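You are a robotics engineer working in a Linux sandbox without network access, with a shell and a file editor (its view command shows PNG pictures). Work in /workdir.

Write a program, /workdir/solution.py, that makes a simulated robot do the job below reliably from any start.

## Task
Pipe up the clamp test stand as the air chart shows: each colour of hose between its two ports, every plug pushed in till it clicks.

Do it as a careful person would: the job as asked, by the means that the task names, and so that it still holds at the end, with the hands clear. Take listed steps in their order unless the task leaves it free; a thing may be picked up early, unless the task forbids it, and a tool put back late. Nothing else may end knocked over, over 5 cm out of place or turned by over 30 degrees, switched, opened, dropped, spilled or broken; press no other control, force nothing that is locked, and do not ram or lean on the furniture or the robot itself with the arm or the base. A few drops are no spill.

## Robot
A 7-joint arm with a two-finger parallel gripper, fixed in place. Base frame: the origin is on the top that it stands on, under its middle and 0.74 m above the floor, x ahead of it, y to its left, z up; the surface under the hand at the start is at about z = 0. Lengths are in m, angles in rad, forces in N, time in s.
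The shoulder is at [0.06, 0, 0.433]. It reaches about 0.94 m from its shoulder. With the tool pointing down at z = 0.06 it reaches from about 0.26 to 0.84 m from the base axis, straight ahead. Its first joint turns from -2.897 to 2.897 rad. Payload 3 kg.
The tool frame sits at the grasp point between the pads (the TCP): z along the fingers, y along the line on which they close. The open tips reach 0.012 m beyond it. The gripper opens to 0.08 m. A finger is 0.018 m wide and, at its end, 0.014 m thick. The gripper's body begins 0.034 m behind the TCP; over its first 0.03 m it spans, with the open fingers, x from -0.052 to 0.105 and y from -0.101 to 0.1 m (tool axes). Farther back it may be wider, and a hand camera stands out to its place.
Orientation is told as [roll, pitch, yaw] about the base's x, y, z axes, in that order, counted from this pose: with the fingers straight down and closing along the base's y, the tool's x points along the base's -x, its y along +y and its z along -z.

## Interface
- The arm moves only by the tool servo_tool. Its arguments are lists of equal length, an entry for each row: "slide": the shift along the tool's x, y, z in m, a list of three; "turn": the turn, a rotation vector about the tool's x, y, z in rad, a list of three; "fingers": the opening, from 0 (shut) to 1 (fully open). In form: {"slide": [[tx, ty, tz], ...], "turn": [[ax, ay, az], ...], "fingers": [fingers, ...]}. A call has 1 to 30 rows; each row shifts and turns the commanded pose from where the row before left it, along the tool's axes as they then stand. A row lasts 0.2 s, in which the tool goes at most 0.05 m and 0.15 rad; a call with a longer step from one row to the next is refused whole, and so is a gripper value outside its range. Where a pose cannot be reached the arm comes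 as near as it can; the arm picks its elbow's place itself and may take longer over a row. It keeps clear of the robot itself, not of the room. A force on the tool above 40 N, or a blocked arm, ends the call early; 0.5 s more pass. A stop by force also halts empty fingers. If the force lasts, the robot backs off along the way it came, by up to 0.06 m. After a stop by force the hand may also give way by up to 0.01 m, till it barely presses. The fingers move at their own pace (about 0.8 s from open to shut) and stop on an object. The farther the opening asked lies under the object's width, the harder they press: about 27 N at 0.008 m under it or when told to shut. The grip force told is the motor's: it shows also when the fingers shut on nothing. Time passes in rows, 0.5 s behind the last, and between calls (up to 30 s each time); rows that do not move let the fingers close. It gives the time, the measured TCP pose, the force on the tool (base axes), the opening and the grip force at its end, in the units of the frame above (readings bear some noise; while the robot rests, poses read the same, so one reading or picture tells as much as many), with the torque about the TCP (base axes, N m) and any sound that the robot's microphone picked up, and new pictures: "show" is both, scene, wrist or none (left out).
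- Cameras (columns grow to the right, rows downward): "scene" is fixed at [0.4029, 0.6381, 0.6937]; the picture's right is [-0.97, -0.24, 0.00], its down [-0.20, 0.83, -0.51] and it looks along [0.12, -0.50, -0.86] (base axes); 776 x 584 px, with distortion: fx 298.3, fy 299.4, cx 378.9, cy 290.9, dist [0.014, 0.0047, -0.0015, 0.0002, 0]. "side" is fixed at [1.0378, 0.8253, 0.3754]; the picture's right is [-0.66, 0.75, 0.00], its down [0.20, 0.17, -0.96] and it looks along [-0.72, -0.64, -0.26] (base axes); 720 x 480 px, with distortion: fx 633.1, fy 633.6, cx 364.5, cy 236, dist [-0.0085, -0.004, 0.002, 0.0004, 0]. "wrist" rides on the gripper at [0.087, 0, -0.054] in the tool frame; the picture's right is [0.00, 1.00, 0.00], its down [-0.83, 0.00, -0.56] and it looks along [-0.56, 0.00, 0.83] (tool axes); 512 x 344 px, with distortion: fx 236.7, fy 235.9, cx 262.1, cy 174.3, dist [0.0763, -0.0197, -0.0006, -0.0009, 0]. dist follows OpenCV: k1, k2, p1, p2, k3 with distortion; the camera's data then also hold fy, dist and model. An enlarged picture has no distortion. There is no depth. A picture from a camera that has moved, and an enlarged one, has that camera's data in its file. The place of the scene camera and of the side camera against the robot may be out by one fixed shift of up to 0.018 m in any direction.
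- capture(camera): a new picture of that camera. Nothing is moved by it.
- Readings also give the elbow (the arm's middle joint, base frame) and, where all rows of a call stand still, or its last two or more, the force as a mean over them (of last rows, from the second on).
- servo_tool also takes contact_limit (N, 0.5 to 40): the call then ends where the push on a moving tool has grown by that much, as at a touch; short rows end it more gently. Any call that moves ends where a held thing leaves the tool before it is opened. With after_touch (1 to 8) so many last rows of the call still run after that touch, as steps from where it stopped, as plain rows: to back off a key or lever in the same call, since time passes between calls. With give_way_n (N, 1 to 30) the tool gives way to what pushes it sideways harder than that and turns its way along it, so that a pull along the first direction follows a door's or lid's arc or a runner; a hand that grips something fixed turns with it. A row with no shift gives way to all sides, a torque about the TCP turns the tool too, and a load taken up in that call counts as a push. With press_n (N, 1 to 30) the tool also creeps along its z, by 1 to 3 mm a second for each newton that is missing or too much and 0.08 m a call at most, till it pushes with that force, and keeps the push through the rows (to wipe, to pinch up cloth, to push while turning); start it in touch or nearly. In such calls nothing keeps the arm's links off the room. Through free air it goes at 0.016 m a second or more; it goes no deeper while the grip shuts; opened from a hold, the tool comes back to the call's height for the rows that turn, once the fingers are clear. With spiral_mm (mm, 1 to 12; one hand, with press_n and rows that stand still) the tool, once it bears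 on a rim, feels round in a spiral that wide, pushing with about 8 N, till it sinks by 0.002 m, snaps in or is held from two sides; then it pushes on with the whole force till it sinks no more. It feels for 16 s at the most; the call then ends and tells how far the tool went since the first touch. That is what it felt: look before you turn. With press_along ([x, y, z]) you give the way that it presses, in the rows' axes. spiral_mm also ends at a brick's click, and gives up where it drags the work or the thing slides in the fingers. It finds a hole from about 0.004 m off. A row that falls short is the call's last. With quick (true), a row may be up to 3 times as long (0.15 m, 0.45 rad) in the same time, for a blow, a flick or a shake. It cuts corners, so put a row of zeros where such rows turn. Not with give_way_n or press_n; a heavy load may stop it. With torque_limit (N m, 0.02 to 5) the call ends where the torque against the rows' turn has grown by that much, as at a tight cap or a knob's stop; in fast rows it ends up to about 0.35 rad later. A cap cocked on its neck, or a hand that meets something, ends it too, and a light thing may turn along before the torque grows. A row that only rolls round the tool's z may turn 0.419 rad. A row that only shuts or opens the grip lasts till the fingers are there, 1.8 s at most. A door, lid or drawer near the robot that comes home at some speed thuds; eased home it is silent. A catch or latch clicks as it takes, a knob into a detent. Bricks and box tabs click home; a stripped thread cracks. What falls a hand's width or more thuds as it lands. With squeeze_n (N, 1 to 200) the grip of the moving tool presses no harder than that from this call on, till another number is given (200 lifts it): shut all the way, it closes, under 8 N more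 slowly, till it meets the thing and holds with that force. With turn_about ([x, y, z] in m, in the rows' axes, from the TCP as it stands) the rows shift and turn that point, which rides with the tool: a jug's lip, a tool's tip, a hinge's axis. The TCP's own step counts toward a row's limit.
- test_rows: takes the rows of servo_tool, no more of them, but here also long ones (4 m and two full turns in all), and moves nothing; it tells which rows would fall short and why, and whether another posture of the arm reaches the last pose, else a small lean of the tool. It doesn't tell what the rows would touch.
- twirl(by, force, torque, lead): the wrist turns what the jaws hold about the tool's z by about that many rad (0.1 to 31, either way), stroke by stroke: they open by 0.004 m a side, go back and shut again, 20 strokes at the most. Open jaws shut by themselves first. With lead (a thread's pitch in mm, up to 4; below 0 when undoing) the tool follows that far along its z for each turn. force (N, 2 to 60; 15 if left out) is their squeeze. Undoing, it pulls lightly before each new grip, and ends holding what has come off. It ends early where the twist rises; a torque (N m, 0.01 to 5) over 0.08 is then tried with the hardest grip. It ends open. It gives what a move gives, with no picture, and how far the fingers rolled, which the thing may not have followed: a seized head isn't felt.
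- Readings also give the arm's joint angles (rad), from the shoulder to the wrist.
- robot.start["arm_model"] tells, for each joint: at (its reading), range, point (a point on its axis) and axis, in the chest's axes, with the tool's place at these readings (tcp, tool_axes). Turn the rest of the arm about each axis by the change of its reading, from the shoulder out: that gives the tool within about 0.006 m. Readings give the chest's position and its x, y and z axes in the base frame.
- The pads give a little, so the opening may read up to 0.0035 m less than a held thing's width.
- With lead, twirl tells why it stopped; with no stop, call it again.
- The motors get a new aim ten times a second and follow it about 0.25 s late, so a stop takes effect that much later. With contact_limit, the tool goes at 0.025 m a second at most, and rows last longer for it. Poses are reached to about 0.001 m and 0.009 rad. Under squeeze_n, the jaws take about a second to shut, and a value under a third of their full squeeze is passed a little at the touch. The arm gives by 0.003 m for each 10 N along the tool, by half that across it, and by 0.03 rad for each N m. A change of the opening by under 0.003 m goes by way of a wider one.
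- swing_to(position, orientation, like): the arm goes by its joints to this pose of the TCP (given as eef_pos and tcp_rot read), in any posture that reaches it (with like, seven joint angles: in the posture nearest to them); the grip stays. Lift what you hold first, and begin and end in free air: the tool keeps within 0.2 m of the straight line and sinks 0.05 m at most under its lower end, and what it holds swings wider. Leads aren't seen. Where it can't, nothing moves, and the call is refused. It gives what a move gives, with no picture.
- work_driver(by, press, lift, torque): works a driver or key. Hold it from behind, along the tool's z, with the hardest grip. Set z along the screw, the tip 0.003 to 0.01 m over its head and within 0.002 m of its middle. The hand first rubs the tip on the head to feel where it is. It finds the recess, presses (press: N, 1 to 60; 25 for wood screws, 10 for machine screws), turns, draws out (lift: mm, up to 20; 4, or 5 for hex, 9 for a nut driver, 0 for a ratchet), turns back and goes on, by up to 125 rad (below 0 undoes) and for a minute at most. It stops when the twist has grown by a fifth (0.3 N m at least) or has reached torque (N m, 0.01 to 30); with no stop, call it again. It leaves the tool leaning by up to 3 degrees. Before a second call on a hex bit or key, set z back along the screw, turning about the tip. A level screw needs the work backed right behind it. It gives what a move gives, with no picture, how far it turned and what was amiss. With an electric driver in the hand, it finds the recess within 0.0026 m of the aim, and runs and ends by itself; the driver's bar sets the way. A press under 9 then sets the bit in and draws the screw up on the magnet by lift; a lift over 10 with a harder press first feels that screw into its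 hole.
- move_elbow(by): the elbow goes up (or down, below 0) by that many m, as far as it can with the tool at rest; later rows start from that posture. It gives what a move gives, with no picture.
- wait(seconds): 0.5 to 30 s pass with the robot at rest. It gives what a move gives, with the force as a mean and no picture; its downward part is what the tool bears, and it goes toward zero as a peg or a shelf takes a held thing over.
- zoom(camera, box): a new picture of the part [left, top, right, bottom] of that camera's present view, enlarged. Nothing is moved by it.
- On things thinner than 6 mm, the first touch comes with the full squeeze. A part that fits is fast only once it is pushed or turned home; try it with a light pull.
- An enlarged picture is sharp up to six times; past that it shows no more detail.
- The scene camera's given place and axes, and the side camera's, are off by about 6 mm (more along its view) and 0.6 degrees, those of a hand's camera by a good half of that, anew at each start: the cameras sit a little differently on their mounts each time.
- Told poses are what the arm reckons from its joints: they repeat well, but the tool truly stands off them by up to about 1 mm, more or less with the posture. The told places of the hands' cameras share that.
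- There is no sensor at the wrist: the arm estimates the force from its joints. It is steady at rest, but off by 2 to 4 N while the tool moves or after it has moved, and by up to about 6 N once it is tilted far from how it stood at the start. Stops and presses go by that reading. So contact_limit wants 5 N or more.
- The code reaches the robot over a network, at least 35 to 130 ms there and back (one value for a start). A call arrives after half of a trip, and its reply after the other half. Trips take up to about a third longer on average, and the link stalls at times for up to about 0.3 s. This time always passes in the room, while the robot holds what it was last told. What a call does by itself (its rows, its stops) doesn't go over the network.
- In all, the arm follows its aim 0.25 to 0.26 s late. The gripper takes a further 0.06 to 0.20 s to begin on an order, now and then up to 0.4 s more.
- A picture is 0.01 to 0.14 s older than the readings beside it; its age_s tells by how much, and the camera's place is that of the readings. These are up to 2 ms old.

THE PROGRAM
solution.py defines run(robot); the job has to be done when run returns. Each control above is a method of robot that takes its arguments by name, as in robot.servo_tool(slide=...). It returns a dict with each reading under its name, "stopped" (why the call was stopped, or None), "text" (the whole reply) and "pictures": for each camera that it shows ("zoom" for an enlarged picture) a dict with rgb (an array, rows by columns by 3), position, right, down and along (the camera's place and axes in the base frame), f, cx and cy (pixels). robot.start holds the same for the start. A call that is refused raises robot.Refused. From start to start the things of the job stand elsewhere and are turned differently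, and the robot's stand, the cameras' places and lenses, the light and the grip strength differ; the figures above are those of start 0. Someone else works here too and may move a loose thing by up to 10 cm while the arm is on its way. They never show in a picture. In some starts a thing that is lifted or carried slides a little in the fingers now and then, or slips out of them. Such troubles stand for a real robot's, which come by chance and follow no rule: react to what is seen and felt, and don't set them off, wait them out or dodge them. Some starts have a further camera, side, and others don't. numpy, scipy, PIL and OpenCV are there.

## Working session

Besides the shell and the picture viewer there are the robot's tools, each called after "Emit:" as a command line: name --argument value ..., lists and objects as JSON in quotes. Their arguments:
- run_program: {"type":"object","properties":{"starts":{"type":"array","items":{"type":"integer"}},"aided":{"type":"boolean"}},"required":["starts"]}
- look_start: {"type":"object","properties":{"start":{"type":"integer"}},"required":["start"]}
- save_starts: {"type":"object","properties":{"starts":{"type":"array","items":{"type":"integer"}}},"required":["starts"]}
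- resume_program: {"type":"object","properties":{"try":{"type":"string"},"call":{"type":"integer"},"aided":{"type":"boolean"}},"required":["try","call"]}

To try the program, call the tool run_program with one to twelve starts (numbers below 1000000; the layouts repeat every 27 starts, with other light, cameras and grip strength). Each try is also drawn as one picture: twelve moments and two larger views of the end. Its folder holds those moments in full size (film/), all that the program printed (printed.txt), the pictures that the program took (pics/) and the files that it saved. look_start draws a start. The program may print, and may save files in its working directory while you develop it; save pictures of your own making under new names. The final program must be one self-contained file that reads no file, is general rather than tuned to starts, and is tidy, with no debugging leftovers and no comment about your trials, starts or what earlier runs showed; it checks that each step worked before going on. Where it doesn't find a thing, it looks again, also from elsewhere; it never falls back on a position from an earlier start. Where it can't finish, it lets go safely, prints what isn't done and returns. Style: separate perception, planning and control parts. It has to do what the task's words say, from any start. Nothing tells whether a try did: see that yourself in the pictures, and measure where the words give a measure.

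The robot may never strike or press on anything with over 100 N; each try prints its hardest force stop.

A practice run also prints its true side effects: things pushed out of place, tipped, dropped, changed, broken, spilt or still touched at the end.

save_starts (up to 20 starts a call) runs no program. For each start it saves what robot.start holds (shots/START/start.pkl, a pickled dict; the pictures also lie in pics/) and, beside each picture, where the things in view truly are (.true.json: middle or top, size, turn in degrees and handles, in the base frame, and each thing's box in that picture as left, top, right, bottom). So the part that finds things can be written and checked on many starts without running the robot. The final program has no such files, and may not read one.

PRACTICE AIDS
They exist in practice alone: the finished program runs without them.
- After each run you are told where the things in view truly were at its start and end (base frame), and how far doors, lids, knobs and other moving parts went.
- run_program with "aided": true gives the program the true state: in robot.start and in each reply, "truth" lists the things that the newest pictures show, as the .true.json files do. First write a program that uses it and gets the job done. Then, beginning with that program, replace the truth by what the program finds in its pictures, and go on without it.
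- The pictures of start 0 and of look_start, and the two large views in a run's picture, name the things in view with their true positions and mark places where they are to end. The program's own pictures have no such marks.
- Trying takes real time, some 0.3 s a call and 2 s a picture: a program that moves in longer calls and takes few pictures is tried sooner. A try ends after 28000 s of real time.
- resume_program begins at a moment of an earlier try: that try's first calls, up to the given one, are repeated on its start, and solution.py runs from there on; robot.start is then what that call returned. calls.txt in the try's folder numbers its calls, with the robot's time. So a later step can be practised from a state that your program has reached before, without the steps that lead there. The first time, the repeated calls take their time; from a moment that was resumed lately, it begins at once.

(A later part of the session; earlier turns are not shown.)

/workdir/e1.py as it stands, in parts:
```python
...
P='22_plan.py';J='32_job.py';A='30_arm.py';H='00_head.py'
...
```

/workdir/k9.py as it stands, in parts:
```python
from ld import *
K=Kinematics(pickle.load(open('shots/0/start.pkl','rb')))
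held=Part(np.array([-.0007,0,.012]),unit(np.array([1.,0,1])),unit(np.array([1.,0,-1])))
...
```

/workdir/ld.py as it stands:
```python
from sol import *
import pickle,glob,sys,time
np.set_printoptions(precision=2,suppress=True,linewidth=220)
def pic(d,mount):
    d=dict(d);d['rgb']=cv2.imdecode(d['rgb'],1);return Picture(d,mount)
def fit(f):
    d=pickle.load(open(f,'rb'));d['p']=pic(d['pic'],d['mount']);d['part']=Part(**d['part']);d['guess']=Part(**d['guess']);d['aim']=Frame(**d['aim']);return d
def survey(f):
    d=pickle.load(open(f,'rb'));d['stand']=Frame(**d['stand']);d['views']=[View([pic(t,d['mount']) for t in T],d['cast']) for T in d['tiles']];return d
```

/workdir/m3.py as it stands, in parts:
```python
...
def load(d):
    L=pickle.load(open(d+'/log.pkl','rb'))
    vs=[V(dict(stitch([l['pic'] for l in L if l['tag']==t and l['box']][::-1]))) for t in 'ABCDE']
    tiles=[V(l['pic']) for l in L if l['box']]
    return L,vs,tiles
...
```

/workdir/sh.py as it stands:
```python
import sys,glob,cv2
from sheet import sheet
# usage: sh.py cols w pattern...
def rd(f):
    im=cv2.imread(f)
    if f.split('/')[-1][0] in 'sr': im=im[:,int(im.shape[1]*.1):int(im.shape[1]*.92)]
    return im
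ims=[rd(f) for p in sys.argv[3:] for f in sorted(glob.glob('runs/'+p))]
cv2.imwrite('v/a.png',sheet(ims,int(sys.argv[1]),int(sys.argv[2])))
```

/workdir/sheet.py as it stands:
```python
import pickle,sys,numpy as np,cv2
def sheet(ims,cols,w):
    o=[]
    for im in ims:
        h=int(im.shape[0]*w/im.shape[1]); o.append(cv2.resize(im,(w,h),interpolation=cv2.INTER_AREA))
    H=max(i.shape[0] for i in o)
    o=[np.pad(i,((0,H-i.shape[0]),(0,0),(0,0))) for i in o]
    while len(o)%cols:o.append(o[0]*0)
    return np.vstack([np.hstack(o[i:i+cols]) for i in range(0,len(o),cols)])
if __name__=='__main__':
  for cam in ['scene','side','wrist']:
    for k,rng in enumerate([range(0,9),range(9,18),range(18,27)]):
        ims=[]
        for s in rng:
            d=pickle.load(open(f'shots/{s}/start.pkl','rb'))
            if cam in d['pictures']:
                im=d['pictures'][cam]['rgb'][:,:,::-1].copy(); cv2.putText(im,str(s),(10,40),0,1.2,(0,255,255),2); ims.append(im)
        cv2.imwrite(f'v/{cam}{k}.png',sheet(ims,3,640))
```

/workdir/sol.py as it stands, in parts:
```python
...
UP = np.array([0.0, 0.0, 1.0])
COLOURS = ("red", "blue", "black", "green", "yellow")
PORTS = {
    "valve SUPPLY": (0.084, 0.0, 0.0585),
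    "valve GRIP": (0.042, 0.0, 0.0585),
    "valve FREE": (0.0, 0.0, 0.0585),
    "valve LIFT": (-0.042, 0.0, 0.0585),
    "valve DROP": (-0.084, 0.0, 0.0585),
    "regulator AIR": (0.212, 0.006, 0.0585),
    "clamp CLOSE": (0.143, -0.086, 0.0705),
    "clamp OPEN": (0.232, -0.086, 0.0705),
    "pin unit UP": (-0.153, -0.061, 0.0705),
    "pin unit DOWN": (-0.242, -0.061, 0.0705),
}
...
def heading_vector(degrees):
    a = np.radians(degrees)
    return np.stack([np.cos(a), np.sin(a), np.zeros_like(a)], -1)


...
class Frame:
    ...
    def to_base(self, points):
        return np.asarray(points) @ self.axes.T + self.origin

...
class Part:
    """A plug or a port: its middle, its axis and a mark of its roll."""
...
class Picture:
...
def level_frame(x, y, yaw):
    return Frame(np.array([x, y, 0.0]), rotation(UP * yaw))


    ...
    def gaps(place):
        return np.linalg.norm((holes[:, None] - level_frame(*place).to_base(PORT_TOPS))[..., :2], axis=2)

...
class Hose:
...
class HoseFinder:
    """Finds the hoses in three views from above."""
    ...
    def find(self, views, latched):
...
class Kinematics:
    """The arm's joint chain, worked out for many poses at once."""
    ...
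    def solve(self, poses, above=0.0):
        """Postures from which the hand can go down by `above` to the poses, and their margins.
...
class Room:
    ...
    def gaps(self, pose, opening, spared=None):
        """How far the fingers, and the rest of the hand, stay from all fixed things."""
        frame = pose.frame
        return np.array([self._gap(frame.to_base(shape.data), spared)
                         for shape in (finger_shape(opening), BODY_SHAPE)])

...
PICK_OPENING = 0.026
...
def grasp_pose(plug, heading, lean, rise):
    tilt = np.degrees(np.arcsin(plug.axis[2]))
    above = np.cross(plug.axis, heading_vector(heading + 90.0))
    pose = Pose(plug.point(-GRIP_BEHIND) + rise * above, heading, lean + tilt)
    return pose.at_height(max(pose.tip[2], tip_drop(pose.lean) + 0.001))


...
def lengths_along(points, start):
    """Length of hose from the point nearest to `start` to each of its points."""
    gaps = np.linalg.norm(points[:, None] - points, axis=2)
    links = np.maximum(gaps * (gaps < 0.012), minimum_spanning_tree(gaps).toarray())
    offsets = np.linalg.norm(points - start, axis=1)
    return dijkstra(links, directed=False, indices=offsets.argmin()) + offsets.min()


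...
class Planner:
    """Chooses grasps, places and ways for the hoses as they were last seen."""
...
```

```bash
cd /workdir && grep -n -m3 -A60 "survey 2 red" runs/018_start33/log.txt | cut -c1-200 | head -64
```

```text
90: 127.3 c135 survey 2 red 271   [0.571 0.291 0.007] h3 t0 [0.133 0.339 0.007] h168 t0
91- 127.3 c135 survey 2 blue 308   [0.63  0.209 0.007] h-3 t0 [0.188 0.233 0.007] h174 t0
92- 127.3 c135 survey 2 black 279 {'clamp OPEN'}  [0.722 0.273 0.007] h114 t0
93- 127.3 c135 survey 2 green 278   [0.649 0.345 0.007] h-3 t0 [0.208 0.375 0.007] h177 t0
94- 127.3 c135 survey 2 yellow 268   [0.366 0.231 0.007] h177 t0 [0.809 0.219 0.007] h-3 t0
95- 127.3 c135 < next_grasp . . -> Grasp(1.2 black Pose([0.725  0.2652 0.016 ] h114 l37.0) plug tail 0.00)
96- 127.3 c135 > take_plug
97- 132.1 c136     servo [0.4808, 0.3686, 0.4221] h270 l40 F [-0.1, -0.4, 0.3] w 0.0499   
98- 135.0 c137     swing [0.7253, 0.2659, 0.2403] h127 l37 F [-0.6, 0.4, 0.2] w 0.0499   
99- 136.5 c138     swing [0.7254, 0.265, 0.056] h114 l37 F [-0.8, 0.6, -0.1] w 0.0499   
100- 137.3 c139     servo [0.7253, 0.2652, 0.0561] h114 l37 F [-0.4, 0.7, 0.2] w 0.0499   
101- 137.3 c140 fit 7 plug_edges q0.66 Part([0.7216 0.271  0.0071] [-0.426  0.905  0.001]) moved [-0.15   -1.5225  0.1483] tool [-24.1  -0.8  43. ] ang 53.1 -1.2
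102- 138.9 c141     servo [0.7247, 0.2643, 0.0361] h115 l37 F [-0.2, 0.3, 1.3] w 0.0261   
103- 140.7 c142     servo [0.7245, 0.2639, 0.016] h115 l37 F [0.1, 0.3, 1.5] w 0.0261   
104- 141.8 c143     servo [0.7244, 0.264, 0.016] h115 l37 F [0.2, 0.3, 1.3] w 0.0148   
105- 143.8 c144     servo [0.7248, 0.264, 0.0863] h115 l37 F [-0.2, 1.8, 0.0] w 0.0144   
106- 143.8 c145 fit 8 plug_edges q0.76 Part([0.7217 0.2705 0.0771] [-0.425  0.905  0.001]) moved [ 0.1961 -0.4463 -0.0634] tool [ 0.5 -0.  11.8] ang 53.0 0.0
107- 143.8 c145 fit 9 plug_edges q0.75 Part([0.7218 0.2705 0.077 ] [-0.425  0.905  0.   ]) moved [ 0.2137 -0.4784 -0.1566] tool [ 0.5 -0.  11.8] ang 52.9 0.0
108- 143.8 c145 > plug_in
109- 143.8 c145 < second_seat black Part([ 0.0005 -0.      0.0118] [0.798 0.    0.603]) valve FREE Pose([0.725  0.2637 0.0861] h115 l37.1) -> Pose([0.4742 0.1335 0.0755] h136 l-52.9)
110- 146.5 c146     swing [0.7251, 0.263, 0.2991] h118 l36 F [-0.1, 1.2, -2.1] w 0.0144   
111- 148.7 c147     swing [0.5995, 0.1991, 0.2391] h112 l1 F [1.1, 0.3, -1.1] w 0.0144   
112- 150.3 c148     swing [0.5384, 0.166, 0.2186] h115 l-24 F [2.2, -0.4, -1.9] w 0.0129   
113- 151.8 c149     swing [0.4761, 0.1333, 0.1986] h131 l-53 F [5.1, -0.6, -4.3] w 0.0129   
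114- 152.9 c150     swing [0.4745, 0.133, 0.0994] h136 l-53 F [0.7, -0.9, -0.4] w 0.0129   
115- 153.7 c151     servo [0.4743, 0.1331, 0.0994] h136 l-53 F [0.6, -1.0, -0.5] w 0.0129   
116- 153.7 c152 fit 10 plug_edges q0.36 Part([0.4807 0.127  0.0918] [-0.003 -0.004 -1.   ]) moved [-0.0824 -0.1256 -0.242 ] tool [ 0.6 -0.2 12. ] ang 52.9 -0.3
117- 153.7 c152 fit 11 plug_edges q0.43 Part([0.4805 0.1274 0.084 ] [ 0.25  -0.249 -0.936]) moved [-0.2242  0.2725 -7.9599] tool [ 7.   0.  16.3] ang 32.3 -0.3
118- 153.7 c152 fit 12 port_edges q0.53 Part([0.4806 0.1269 0.0583] [ 0. -0.  1.]) moved [-0.1766 -0.2005 -0.1885] tool [27.3 -0.3 32.1] ang -127.1 0.0
119- 153.7 c152 < sight valve FREE 136.000 -> Pose([0.4741 0.1334 0.0755] h136 l-52.9)
120- 155.1 c153     servo [0.4747, 0.1336, 0.0917] h136 l-53 F [-0.3, -0.9, -1.1] w 0.0129   
121- 156.9 c154     servo [0.4738, 0.1336, 0.0827] h136 l-53 F [0.7, -0.7, -0.1] w 0.0129   
122- 156.9 c154 < enter . -> True
123- 158.6 c155     servo [0.474, 0.1347, 0.0806] h136 l-53 F [-2.1, 0.4, 19.7] w 0.0129   
124- 159.6 c156     servo [0.4741, 0.1353, 0.0788] h136 l-53 F [-2.4, 0.7, 23.5] w 0.0129   
125- 160.9 c157     servo [0.4742, 0.1358, 0.0791] h136 l-53 F [0.3, -0.8, -0.8] w 0.0129   
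126- 162.6 c158     servo [0.4742, 0.1334, 0.0998] h136 l-53 F [0.0, -0.8, -1.8] w 0.0129   
127- 163.4 c159     servo [0.4742, 0.1336, 0.0997] h136 l-53 F [0.1, -0.8, -1.9] w 0.0129   
128- 163.4 c160 fit 13 plug_edges q0.40 Part([0.481  0.1273 0.0921] [-0.01  -0.009 -1.   ]) moved [0.4046 0.4009 0.2778] tool [ 0.4  0.4 11.8] ang 53.0 -0.8
129- 163.4 c160 fit 14 plug_edges q0.50 Part([0.4811 0.1272 0.0921] [-0.011 -0.007 -1.   ]) moved [0.5061 0.2715 0.2553] tool [ 0.3  0.4 12. ] ang 53.1 -0.8
130- 163.4 c160 fit 15 port_edges q0.57 Part([0.4807 0.127  0.0584] [ 0. -0.  1.]) moved [-0.0186 -0.1147 -0.0728] tool [27.2  0.  32.2] ang -127.1 -0.0
131- 163.4 c160 < sight valve FREE 136.000 -> Pose([0.4737 0.1332 0.0754] h136 l-53.1)
132- 165.0 c161     servo [0.4728, 0.1352, 0.0921] h136 l-53 F [0.0, -1.0, -2.0] w 0.0129   
133- 166.7 c162     servo [0.473, 0.1343, 0.0826] h136 l-53 F [-1.1, -0.2, -1.3] w 0.0129   
134- 166.7 c162 < enter . -> True
135- 168.5 c163     servo [0.4731, 0.1348, 0.079] h136 l-53 F [-2.5, -2.8, 15.5] w 0.0129   
136- 169.4 c164     servo [0.4731, 0.1347, 0.0789] h136 l-53 F [-2.8, -2.6, 21.9] w 0.0129   
137- 170.4 c165     servo [0.473, 0.1346, 0.0753] h136 l-53 F [-2.4, -2.7, 18.5] w 0.0129   
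138- 171.3 c166     servo [0.4729, 0.1345, 0.0749] h136 l-53 F [-2.8, -2.1, 22.4] w 0.0129   
139- 172.7 c167     servo [0.473, 0.1345, 0.0751] h136 l-53 F [-0.1, -1.9, 0.2] w 0.0129   
140- 174.6 c168     servo [0.4726, 0.1351, 0.0993] h136 l-53 F [-0.5, -0.5, -3.5] w 0.0129   
141- 175.4 c169     servo [0.4727, 0.1352, 0.0992] h136 l-53 F [-0.5, -0.4, -3.4] w 0.0129   
142- 175.4 c170 fit 16 plug_edges q0.37 Part([0.4798 0.1285 0.091 ] [-0.002 -0.005 -1.   ]) moved [ 0.3355  0.3644 -0.9702] tool [ 1.1  0.9 12.5] ang 53.0 -0.3
143- 175.4 c170 fit 17 plug_edges q0.42 Part([0.4802 0.1277 0.0914] [-0.005 -0.029 -1.   ]) moved [ 0.6603 -0.4264 -0.4885] tool [ 0.3  0.5 12.9] ang 52.1 -1.4
144- 175.4 c170 fit 18 port_edges q0.57 Part([0.4806 0.1271 0.0576] [ 0. -0.  1.]) moved [-0.15   -0.0145 -0.9435] tool [26.9  0.4 33.8] ang -126.9 -0.0
145- 175.4 c170 < sight valve FREE 136.000 -> Pose([0.4732 0.1329 0.0755] h136 l-53.0)
146- 177.0 c171     servo [0.4749, 0.1321, 0.0917] h136 l-53 F [0.3, -0.3, -2.2] w 0.0129   
147- 178.8 c172     servo [0.4749, 0.1321, 0.0828] h136 l-53 F [0.9, 0.5, -0.9] w 0.0129   
148- 178.8 c172 < enter . -> True
149- 180.5 c173     servo [0.4748, 0.1327, 0.0752] h136 l-53 F [-0.2, -0.1, 2.4] w 0.0129   
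150- 181.5 c174     servo [0.4749, 0.1327, 0.0751] h136 l-53 F [-0.6, -0.4, 8.2] w 0.0129   
```

```bash
cd /workdir; python sh.py 4 480 '018_start57/f02[2-9].jpg' '018_start57/f03[0-3].jpg' '018_start33/f009.jpg' '018_start33/f01[0-9].jpg' '018_start33/f02[0-4].jpg'
```

```text
(no output)
```

View /workdir/v/a.png

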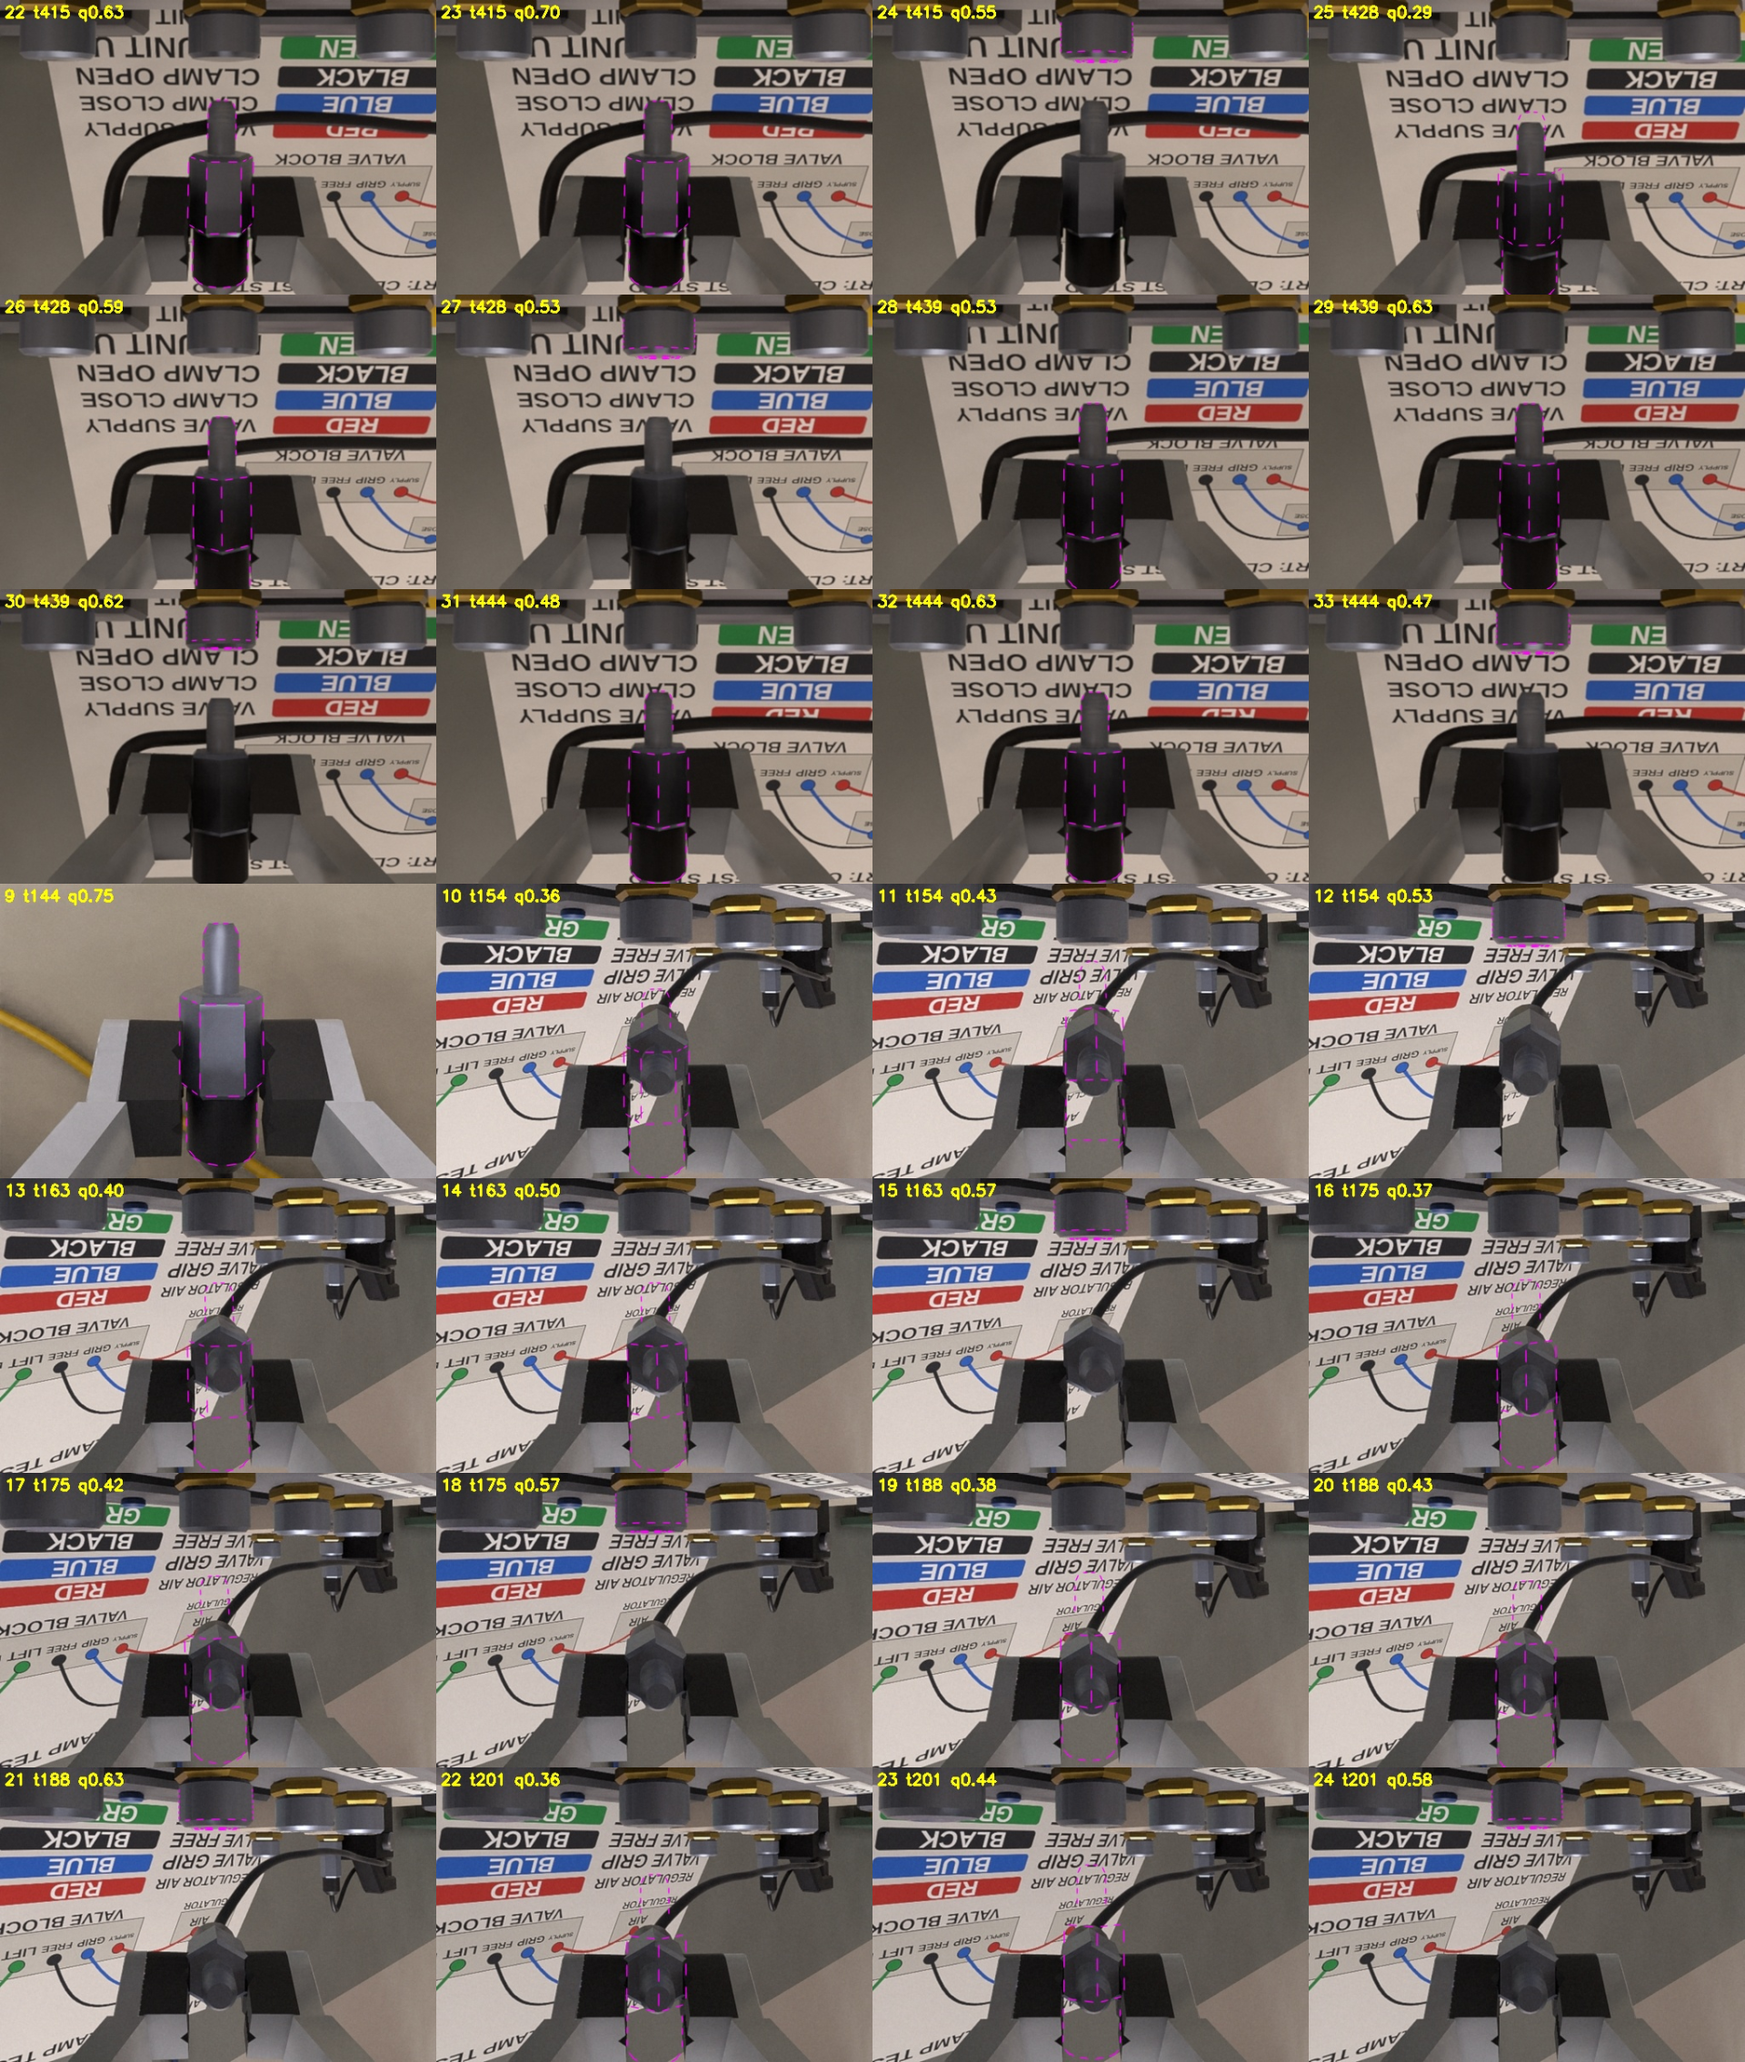

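```bash
cd /workdir && python sh.py 4 480 '018_start33/r0[2-5].jpg' '018_start33/r1[78].jpg' '018_start80/r0[2-9].jpg' '018_start80/r15.jpg' '018_start82/r02.jpg' '018_start82/r1[0-4].jpg' '018_start9/r0[245].jpg' '018_start9/r12.jpg' '011_start30/r23.jpg' '011_start55/r19.jpg' '011_start8/r17.jpg'; grep -h "second_seat" runs/018_start*/log.txt | sed -E 's/Part\([^)]*\)//' | cut -c1-170
```

```text
 143.8 c145 < second_seat black  valve FREE Pose([0.725  0.2637 0.0861] h115 l37.1) -> Pose([0.4742 0.1335 0.0755] h136 l-52.9)
 263.7 c248 < second_seat black  valve FREE Pose([0.6402 0.287  0.0865] h32 l44.1) -> Pose([0.474  0.1323 0.0743] h136 l-52.2)
 360.0 c331 < second_seat black  valve FREE Pose([0.6505 0.2562 0.0862] h64 l39.7) -> Pose([0.4748 0.133  0.0744] h136 l-60.0)
 672.0 c581 < second_seat blue  valve GRIP Pose([0.5727 0.3295 0.0874] h108 l44.3) -> Pose([0.5177 0.1326 0.0763] h136 l-43.7)
 857.9 c734 < second_seat red  valve SUPPLY Pose([0.6886 0.3103 0.0864] h131 l46.6) -> Pose([0.5708 0.1351 0.0765] h412 l-44.6)
1045.3 c881 < second_seat yellow  valve DROP Pose([0.2939 0.2933 0.0858] h70 l46.3) -> Pose([0.3934 0.1348 0.0771] h112 l-45.4)
1181.7 c996 < second_seat green  valve LIFT Pose([0.2749 0.2822 0.0859] h94 l46.3) -> Pose([0.4396 0.1363 0.0752] h80 l-45.3)
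 160.8 c144 < second_seat black  valve FREE Pose([0.6635 0.2737 0.086 ] h130 l38.1) -> Pose([0.4232 0.134  0.076 ] h136 l-52.8)
 598.2 c466 < second_seat green  valve LIFT Pose([0.2648 0.3082 0.086 ] h89 l46.4) -> Pose([0.3808 0.1348 0.0774] h136 l-45.2)
 893.6 c662 < second_seat blue  valve GRIP Pose([0.654  0.2518 0.0878] h88 l31.1) -> Pose([0.4732 0.1399 0.0733] h444 l-58.2)
1046.0 c778 < second_seat red  valve SUPPLY Pose([0.6513 0.2672 0.086 ] h122 l38.2) -> Pose([0.5159 0.137  0.0782] h440 l-52.7)
 254.4 c221 < second_seat yellow  valve DROP Pose([0.3906 0.2713 0.086 ] h355 l37.6) -> Pose([0.3526 0.1339 0.0764] h400 l-54.4)
 402.5 c341 < second_seat black  valve FREE Pose([0.7022 0.2772 0.0868] h98 l41.4) -> Pose([0.4296 0.1344 0.075 ] h448 l-52.2)
 598.6 c498 < second_seat black  valve FREE Pose([0.6462 0.2455 0.0862] h217 l37.8) -> Pose([0.4292 0.1351 0.0775] h448 l-53.1)
1022.0 c820 < second_seat black  valve FREE Pose([0.5214 0.2757 0.0864] h210 l46.6) -> Pose([0.4357 0.1319 0.0766] h404 l-44.9)
1130.4 c909 < second_seat green  valve LIFT Pose([0.4304 0.3131 0.0879] h78 l39.2) -> Pose([0.387  0.1338 0.0763] h88 l-43.9)
1321.0 c1061 < second_seat blue  valve GRIP Pose([0.4743 0.2784 0.0863] h126 l46.9) -> Pose([0.4772 0.1318 0.076 ] h404 l-44.7)
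1409.8 c1140 < second_seat blue  valve GRIP Pose([0.488  0.3064 0.0865] h166 l46.8) -> Pose([0.4788 0.1317 0.0758] h400 l-44.8)
1490.7 c1214 < second_seat blue  valve GRIP Pose([0.4834 0.3101 0.0867] h177 l46.3) -> Pose([0.4779 0.1317 0.0765] h404 l-45.0)
 144.9 c144 < second_seat black  valve FREE Pose([0.6261 0.3719 0.0897] h134 l43.0) -> Pose([0.4723 0.1835 0.0769] h140 l-43.8)
 329.4 c296 < second_seat blue  valve GRIP Pose([0.5182 0.3387 0.0869] h125 l46.6) -> Pose([0.5272 0.1839 0.0768] h412 l-44.5)
 521.8 c445 < second_seat yellow  valve DROP Pose([0.2492 0.3446 0.0859] h399 l41.9) -> Pose([0.3894 0.1832 0.0772] h136 l-48.5)
 723.8 c600 < second_seat green  valve LIFT Pose([0.5093 0.3501 0.0859] h382 l46.5) -> Pose([0.4375 0.1855 0.0743] h448 l-47.7)
 912.9 c751 < second_seat red  valve SUPPLY Pose([0.6343 0.3883 0.0858] h111 l46.7) -> Pose([0.5667 0.1858 0.0759] h432 l-45.1)
 149.2 c142 < second_seat black  valve FREE Pose([0.6068 0.3271 0.0883] h92 l45.7) -> Pose([0.421  0.1835 0.076 ] h140 l-45.8)
 355.5 c293 < second_seat blue  valve GRIP Pose([0.4295 0.3373 0.0859] h69 l43.4) -> Pose([0.4717 0.185  0.0755] h84 l-48.4)
 500.2 c413 < second_seat red  valve SUPPLY Pose([0.6429 0.3668 0.0858] h118 l46.9) -> Pose([0.5162 0.1842 0.0758] h436 l-45.0)
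 696.5 c567 < second_seat yellow  valve DROP Pose([0.2579 0.34   0.0858] h89 l46.8) -> Pose([0.3384 0.1813 0.0764] h140 l-44.9)
 901.2 c723 < second_seat green  valve LIFT Pose([0.4322 0.3615 0.086 ] h55 l38.7) -> Pose([0.3873 0.1851 0.0778] h448 l-51.7)
 154.8 c141 < second_seat black  valve FREE Pose([0.6395 0.2791 0.0905] h125 l37.9) -> Pose([0.4716 0.1339 0.0762] h140 l-47.2)
 302.5 c254 < second_seat yellow  valve DROP Pose([0.3284 0.2734 0.0883] h65 l46.5) -> Pose([0.3889 0.1371 0.0768] h116 l-46.2)
 454.9 c368 < second_seat green  valve LIFT Pose([0.287  0.2867 0.0858] h83 l46.8) -> Pose([0.4377 0.1358 0.0762] h88 l-45.2)
 649.9 c519 < second_seat blue  valve GRIP Pose([0.5264 0.2811 0.0859] h126 l46.5) -> Pose([0.5291 0.1324 0.0768] h400 l-44.8)
 793.6 c632 < second_seat red  valve SUPPLY Pose([0.6671 0.3299 0.086 ] h111 l46.6) -> Pose([0.5698 0.1336 0.0761] h408 l-45.4)
```

View /workdir/v/a.png

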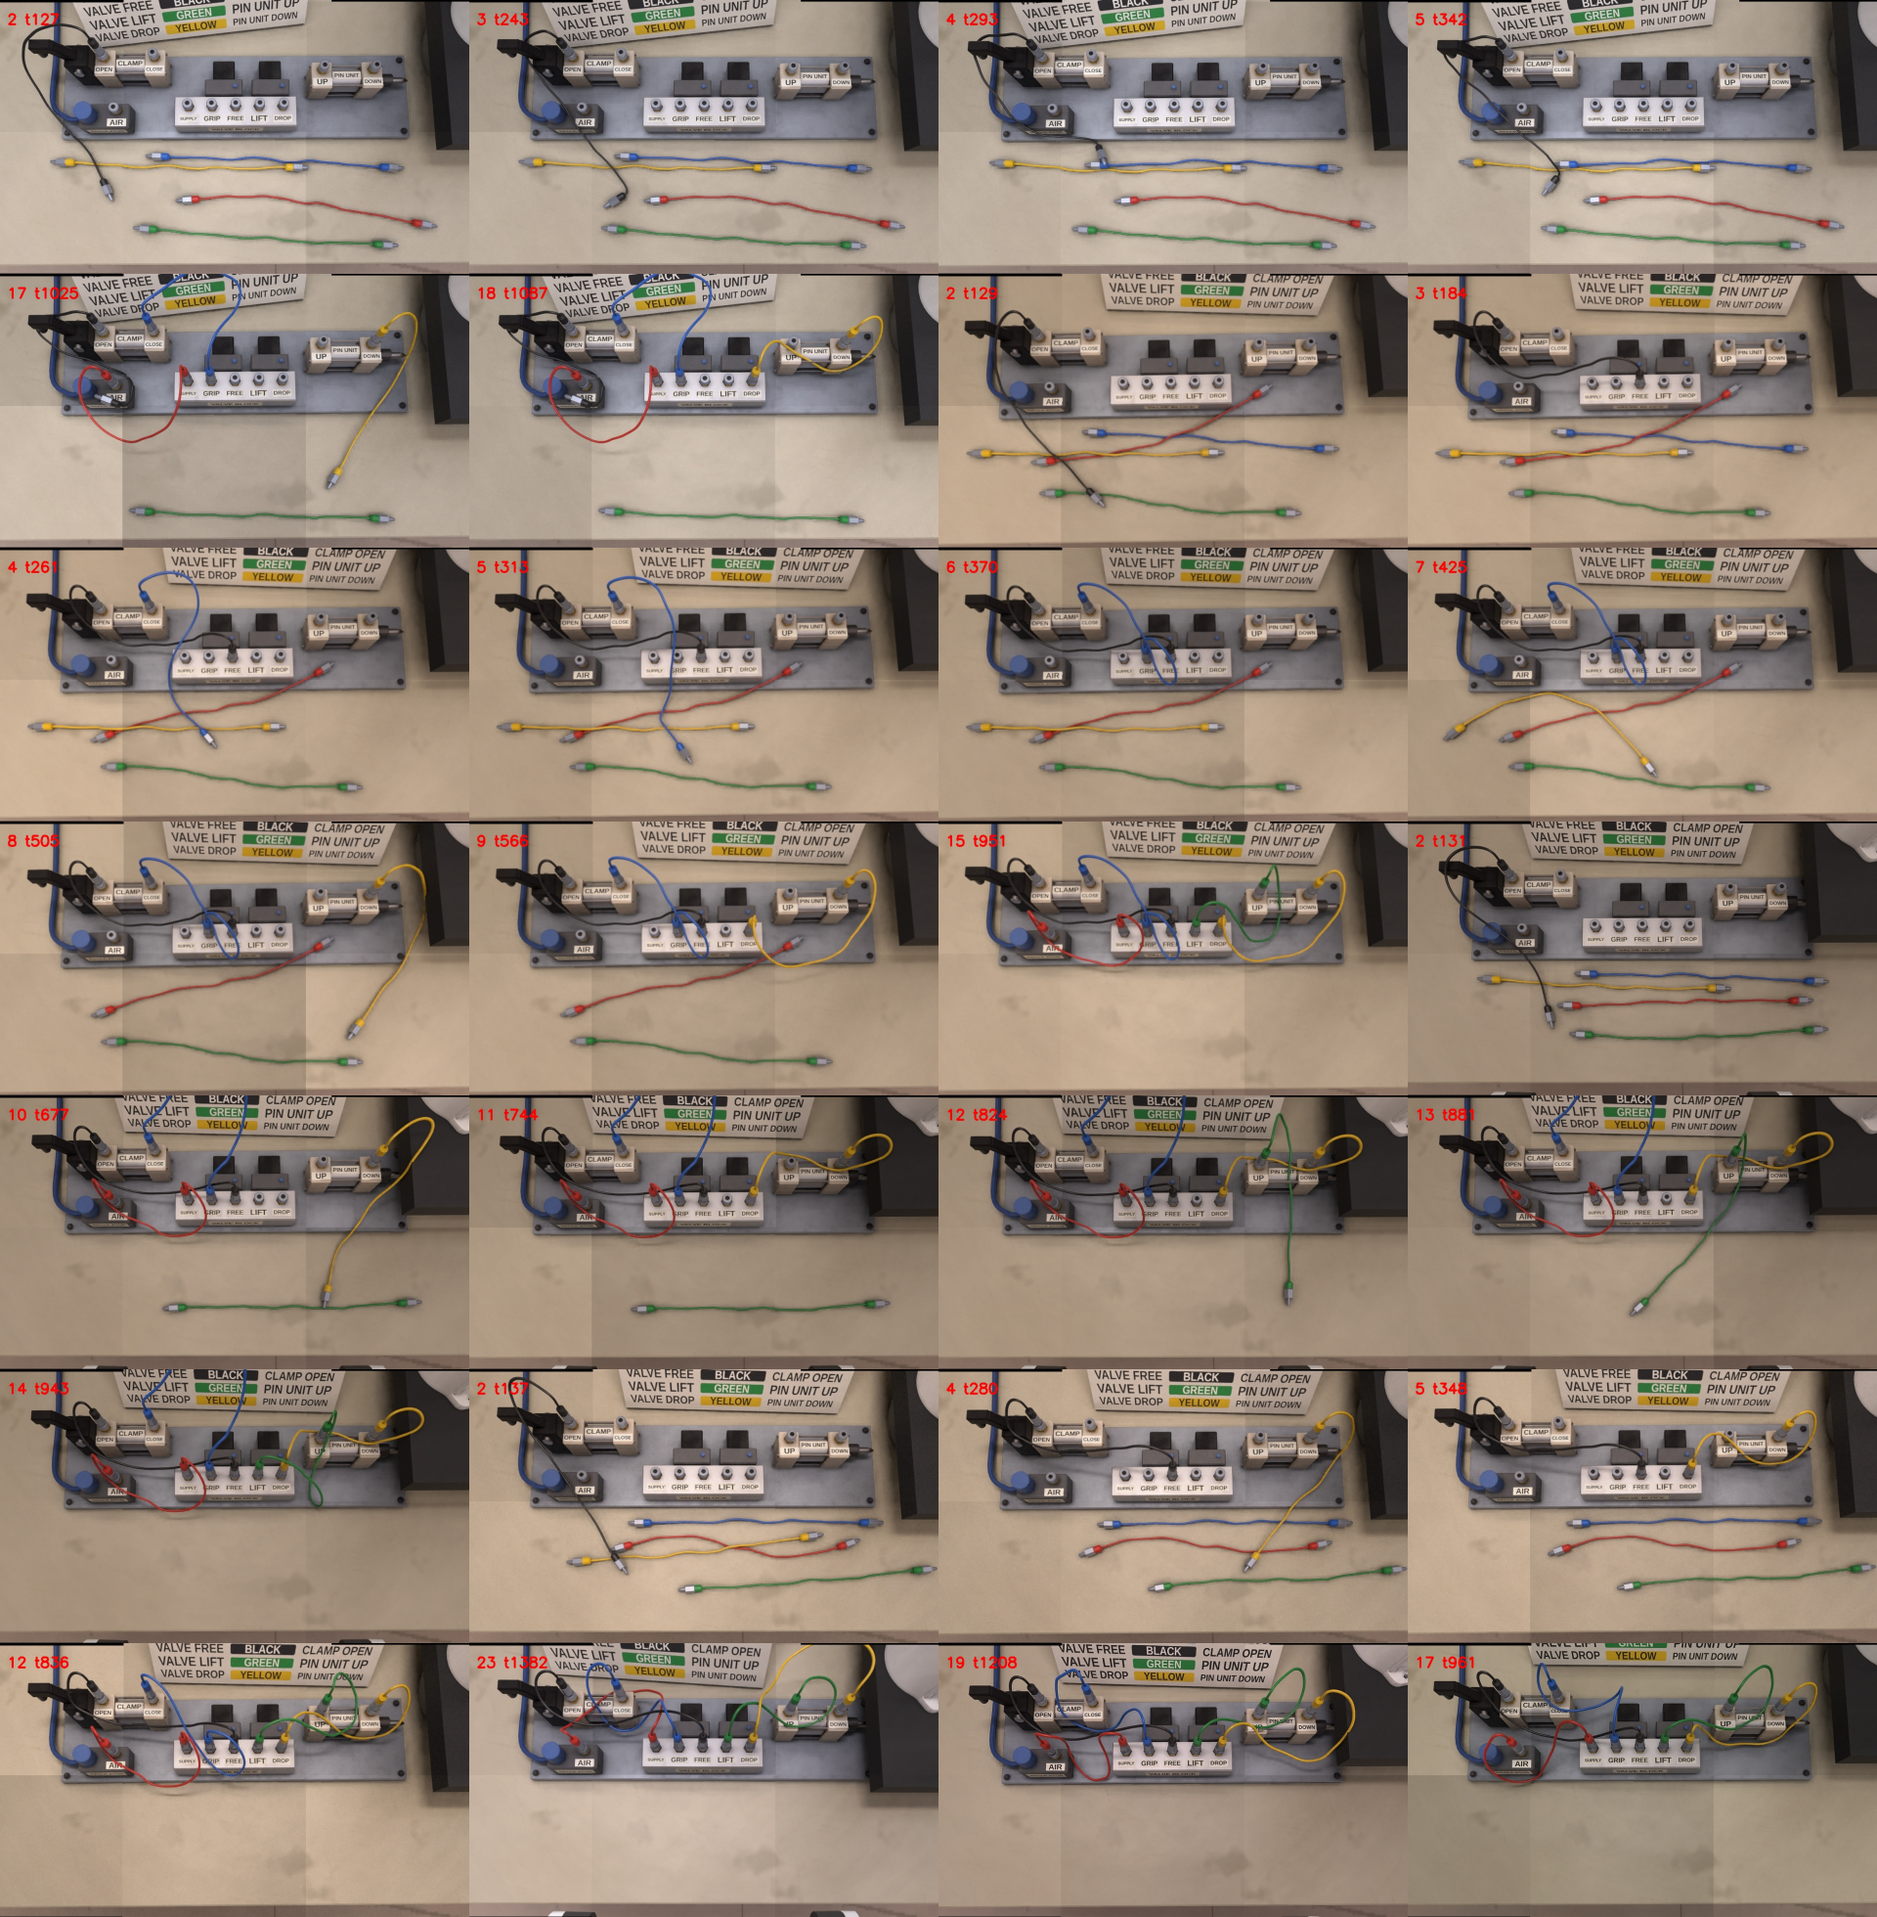

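```bash
cd /workdir && cat > k10.py <<'E'
from ld import *
PIP=dict(red=['valve SUPPLY','regulator AIR'],blue=['valve GRIP','clamp CLOSE'],black=['valve FREE','clamp OPEN'],green=['valve LIFT','pin unit UP'],yellow=['valve DROP','pin unit DOWN'])
for n in (5,6,7):
    d=survey('runs/018_start54/s%02d.pkl'%n);S=d['stand'];F=HoseFinder(S,PIP);H=F.find(d['views'],d['latched']);h=H['yellow']
    root=S.to_base(PORTS['pin unit DOWN'])+UP*.032
    L=lengths_along(h.points,root);o=L.argsort()
    print(n,[(p.centre) for p in h.plugs]);print(np.c_[L[o],h.points[o]][::12].round(3).tolist())
K=Kinematics(pickle.load(open('shots/0/start.pkl','rb')))
for o in ((.43,.128),(.43,.178),(.48,.178)):
    S=level_frame(*o,0);K.stand=S;print(o)
    H={c:Hose(np.array([[2.,2,0]]),[],set(),set()) for c in COLOURS};P=Planner(K,S,H)
    hs=np.r_[20:140:10,380:510:10];print('      ',' '.join('%4d'%h for h in hs))
    for x in np.r_[-.25:.31:.05]:
        G=[grasp_pose(Part(S.to_base([x,.17,.007]),heading_vector(float(h)),UP),h,45,.009) for h in hs]
        m=K.solve(G,.04)[1];print('%5.2f '%x,' '.join('   x' if P.rooms['red'].gaps(g,PICK_OPENING)[1]<.003 else '%4.0f'%(100*v) if v>0 else '   .' for g,v in zip(G,m)))
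E
python k10.py
```

```text
5 [array([0.23, 0.31, 0.01])]
[[0.006, 0.188, 0.066, 0.108], [0.02, 0.187, 0.067, 0.122], [0.031, 0.176, 0.067, 0.13], [0.123, 0.162, 0.168, 0.084], [0.141, 0.167, 0.18, 0.072], [0.159, 0.173, 0.192, 0.06], [0.174, 0.18, 0.203, 0.052], [0.187, 0.186, 0.212, 0.044], [0.208, 0.192, 0.228, 0.032], [0.226, 0.198, 0.242, 0.024], [0.239, 0.203, 0.254, 0.02], [0.253, 0.207, 0.267, 0.016], [0.261, 0.409, -0.017, 0.022], [0.268, 0.213, 0.28, 0.012], [0.277, 0.217, 0.288, 0.01], [0.289, 0.438, -0.017, 0.02], [0.3, 0.448, -0.019, 0.018], [0.321, 0.47, -0.017, 0.02]]
6 [array([0.32, 0.21, 0.01])]
[[0.004, 0.186, 0.066, 0.106], [0.016, 0.188, 0.067, 0.094], [0.025, 0.179, 0.065, 0.124], [0.107, 0.164, 0.14, 0.086], [0.116, 0.181, 0.145, 0.076], [0.128, 0.187, 0.149, 0.066], [0.142, 0.197, 0.152, 0.056], [0.161, 0.211, 0.155, 0.044], [0.183, 0.227, 0.159, 0.03], [0.205, 0.245, 0.165, 0.018], [0.227, 0.264, 0.174, 0.01], [0.24, 0.275, 0.18, 0.008], [0.255, 0.288, 0.188, 0.008], [0.273, 0.303, 0.198, 0.012], [0.509, 0.431, -0.018, 0.02], [0.529, 0.45, -0.017, 0.022], [0.543, 0.464, -0.016, 0.022], [0.555, 0.477, -0.016, 0.022], [0.569, 0.49, -0.018, 0.018]]
7 [array([0.31, 0.17, 0.03])]
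[[0.003, 0.186, 0.065, 0.104], [0.015, 0.188, 0.067, 0.116], [0.028, 0.174, 0.064, 0.122], [0.076, 0.186, 0.117, 0.088], [0.087, 0.174, 0.119, 0.092], [0.095, 0.212, 0.113, 0.074], [0.105, 0.222, 0.111, 0.072], [0.122, 0.236, 0.103, 0.064], [0.143, 0.255, 0.1, 0.058], [0.161, 0.272, 0.105, 0.052], [0.174, 0.282, 0.111, 0.048], [0.192, 0.291, 0.124, 0.038], [0.209, 0.299, 0.137, 0.032], [0.359, 0.404, -0.019, 0.018], [0.379, 0.423, -0.018, 0.02], [0.397, 0.442, -0.018, 0.018], [0.416, 0.461, -0.018, 0.018], [0.437, 0.482, -0.018, 0.018], [0.455, 0.5, -0.018, 0.018]]
(0.43, 0.128)
         20   30   40   50   60   70   80   90  100  110  120  130  380  390  400  410  420  430  440  450  460  470  480  490  500
-0.25     x    x    x    x    x    x    x    x    x    x    x    x    x    x    x    x    x    x    x    x    x    x    x    x    x
-0.20     x    x    x    x    x    x    x    x    x    x    x   48    x    x    x    x    x    x    x    x    x    x    x    .    .
-0.15     x    x    x    x    .    x   29   44   47   50   53   56    x    x    x    x    .    x    .    .    .    .    .    .    .
-0.10     .    .    .    .    .   20   41   53   56   59   62   66   31   10    .    .    .    .    .    .    .    .    .    .    .
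-0.05     .    .    .    .    9   31   54   63   66   69   73   76   22    0    .    .    .    .    .    .    .    .    .    .    .
-0.00     .    .    .    .   20   43   67   74   74   72   72   72   15    .    .    .    .    .    .    .    .    .    .    .    .
 0.05     .    .    .    9   31   55   76   73   70   69   68   68   10    .    .    .    .    .    .    .    .    .    .    .    .
 0.10     .    .    .   19   43   69   75   70   67   65   64   65    8    .    .    .    .    .    .    .    .    .    .    .    .
 0.15     .    .    9   31   57   76   70   65   62   60   60   61    9    .    .    .    .    .    .    .    .    .    .    .    .
 0.20     .    5   21   45   73   72   65   60   57   56   56   52   12    .    .    .    .    .    .    .    .    .    .    .    .
 0.25     9   16    x    x   65   65   59   54   51   50   43   31   18    7    x    x    .    .    .    .    .    .    .    .    x
 0.30    22    x   54   55   56   54   50   46   41   30    .    .   17    x    .    .    .    .    .    .    .    .    .    .    .
(0.43, 0.178)
         20   30   40   50   60   70   80   90  100  110  120  130  380  390  400  410  420  430  440  450  460  470  480  490  500
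-0.25     x    x    x    x    x    x    x    x    x    x    x    x    x    x    x    x    x    x    x    x    x    x    x    x    x
-0.20     .    x    x    x    x    x    7   28    x   51   54   57   47    x    x    x    x    x    .    .    x    .    .    .    .
-0.15     .    .    .    .    .    .   20   42   56   58   61   65   52   31   10    .    .    .    .    .    .    .    .    .    .
-0.10     .    .    .    .    .   11   33   56   64   67   70   74   42   20    .    .    .    .    .    .    .    .    .    .    .
-0.05     .    .    .    .    1   23   46   70   74   74   73   73   34   12    .    .    .    .    .    .    .    .    .    .    .
-0.00     .    .    .    .   12   35   60   75   72   70   69   70   27    5    .    .    .    .    .    .    .    .    .    .    .
 0.05     .    .    .    3   24   49   74   72   69   67   66   66   23    1    .    .    .    .    .    .    .    .    .    .    .
 0.10     .    .    .   14   37   63   73   68   64   62   62   62   20    0    .    .    .    .    .    .    .    .    .    .    .
 0.15     .    .    7   26   52   75   68   63   60   58   58   58   21    1    .    .    .    .    .    .    .    .    .    .    .
 0.20     5    6   18   41   69   69   62   57   54   53   53   46   24    6    .    .    .    .    .    .    .    .    .    .    .
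 0.25    14   17    x    x   61   60   55   50   48   45   36   20   30   15    x    x    .    .    .    .    .    .    .    .    x
 0.30    31    x   47   49   50   49   46   42   35   20    .    .   18    x    .    .    .    .    .    .    .    .    .    .    .
(0.48, 0.178)
         20   30   40   50   60   70   80   90  100  110  120  130  380  390  400  410  420  430  440  450  460  470  480  490  500
-0.25     .    x    x    x    x    x    7   28    x   51   54   57   47    x    x    x    x    x    .    .    x    .    .    .    .
-0.20     .    .    .    .    .    .   20   42   56   58   61   65   52   31   10    .    .    .    .    .    .    .    .    .    .
-0.15     .    .    .    .    .   11   33   56   64   67   70   74   42   20    .    .    .    .    .    .    .    .    .    .    .
-0.10     .    .    .    .    1   23   46   70   74   74   73   73   34   12    .    .    .    .    .    .    .    .    .    .    .
-0.05     .    .    .    .   12   35   60   75   72   70   69   70   27    5    .    .    .    .    .    .    .    .    .    .    .
-0.00     .    .    .    3   24   49   74   72   69   67   66   66   23    1    .    .    .    .    .    .    .    .    .    .    .
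 0.05     .    .    .   14   37   63   73   68   64   62   62   62   20    0    .    .    .    .    .    .    .    .    .    .    .
 0.10     .    .    7   26   52   75   68   63   60   58   58   58   21    1    .    .    .    .    .    .    .    .    .    .    .
 0.15     5    6   18   41   69   69   62   57   54   53   53   46   24    6    .    .    .    .    .    .    .    .    .    .    .
 0.20    14   17   34   60   61   60   55   50   48   45   36   20   30   15    .    .    .    .    .    .    .    .    .    .    .
 0.25    31   39    x    x   50   49   46   42   35   20    .    .   18    2    x    x    .    .    .    .    .    .    .    .    x
 0.30    15    x   32   35   36   34   28   15    .    .    .    .    .    x    .    .    .    .    .    .    .    .    .    .    .
```

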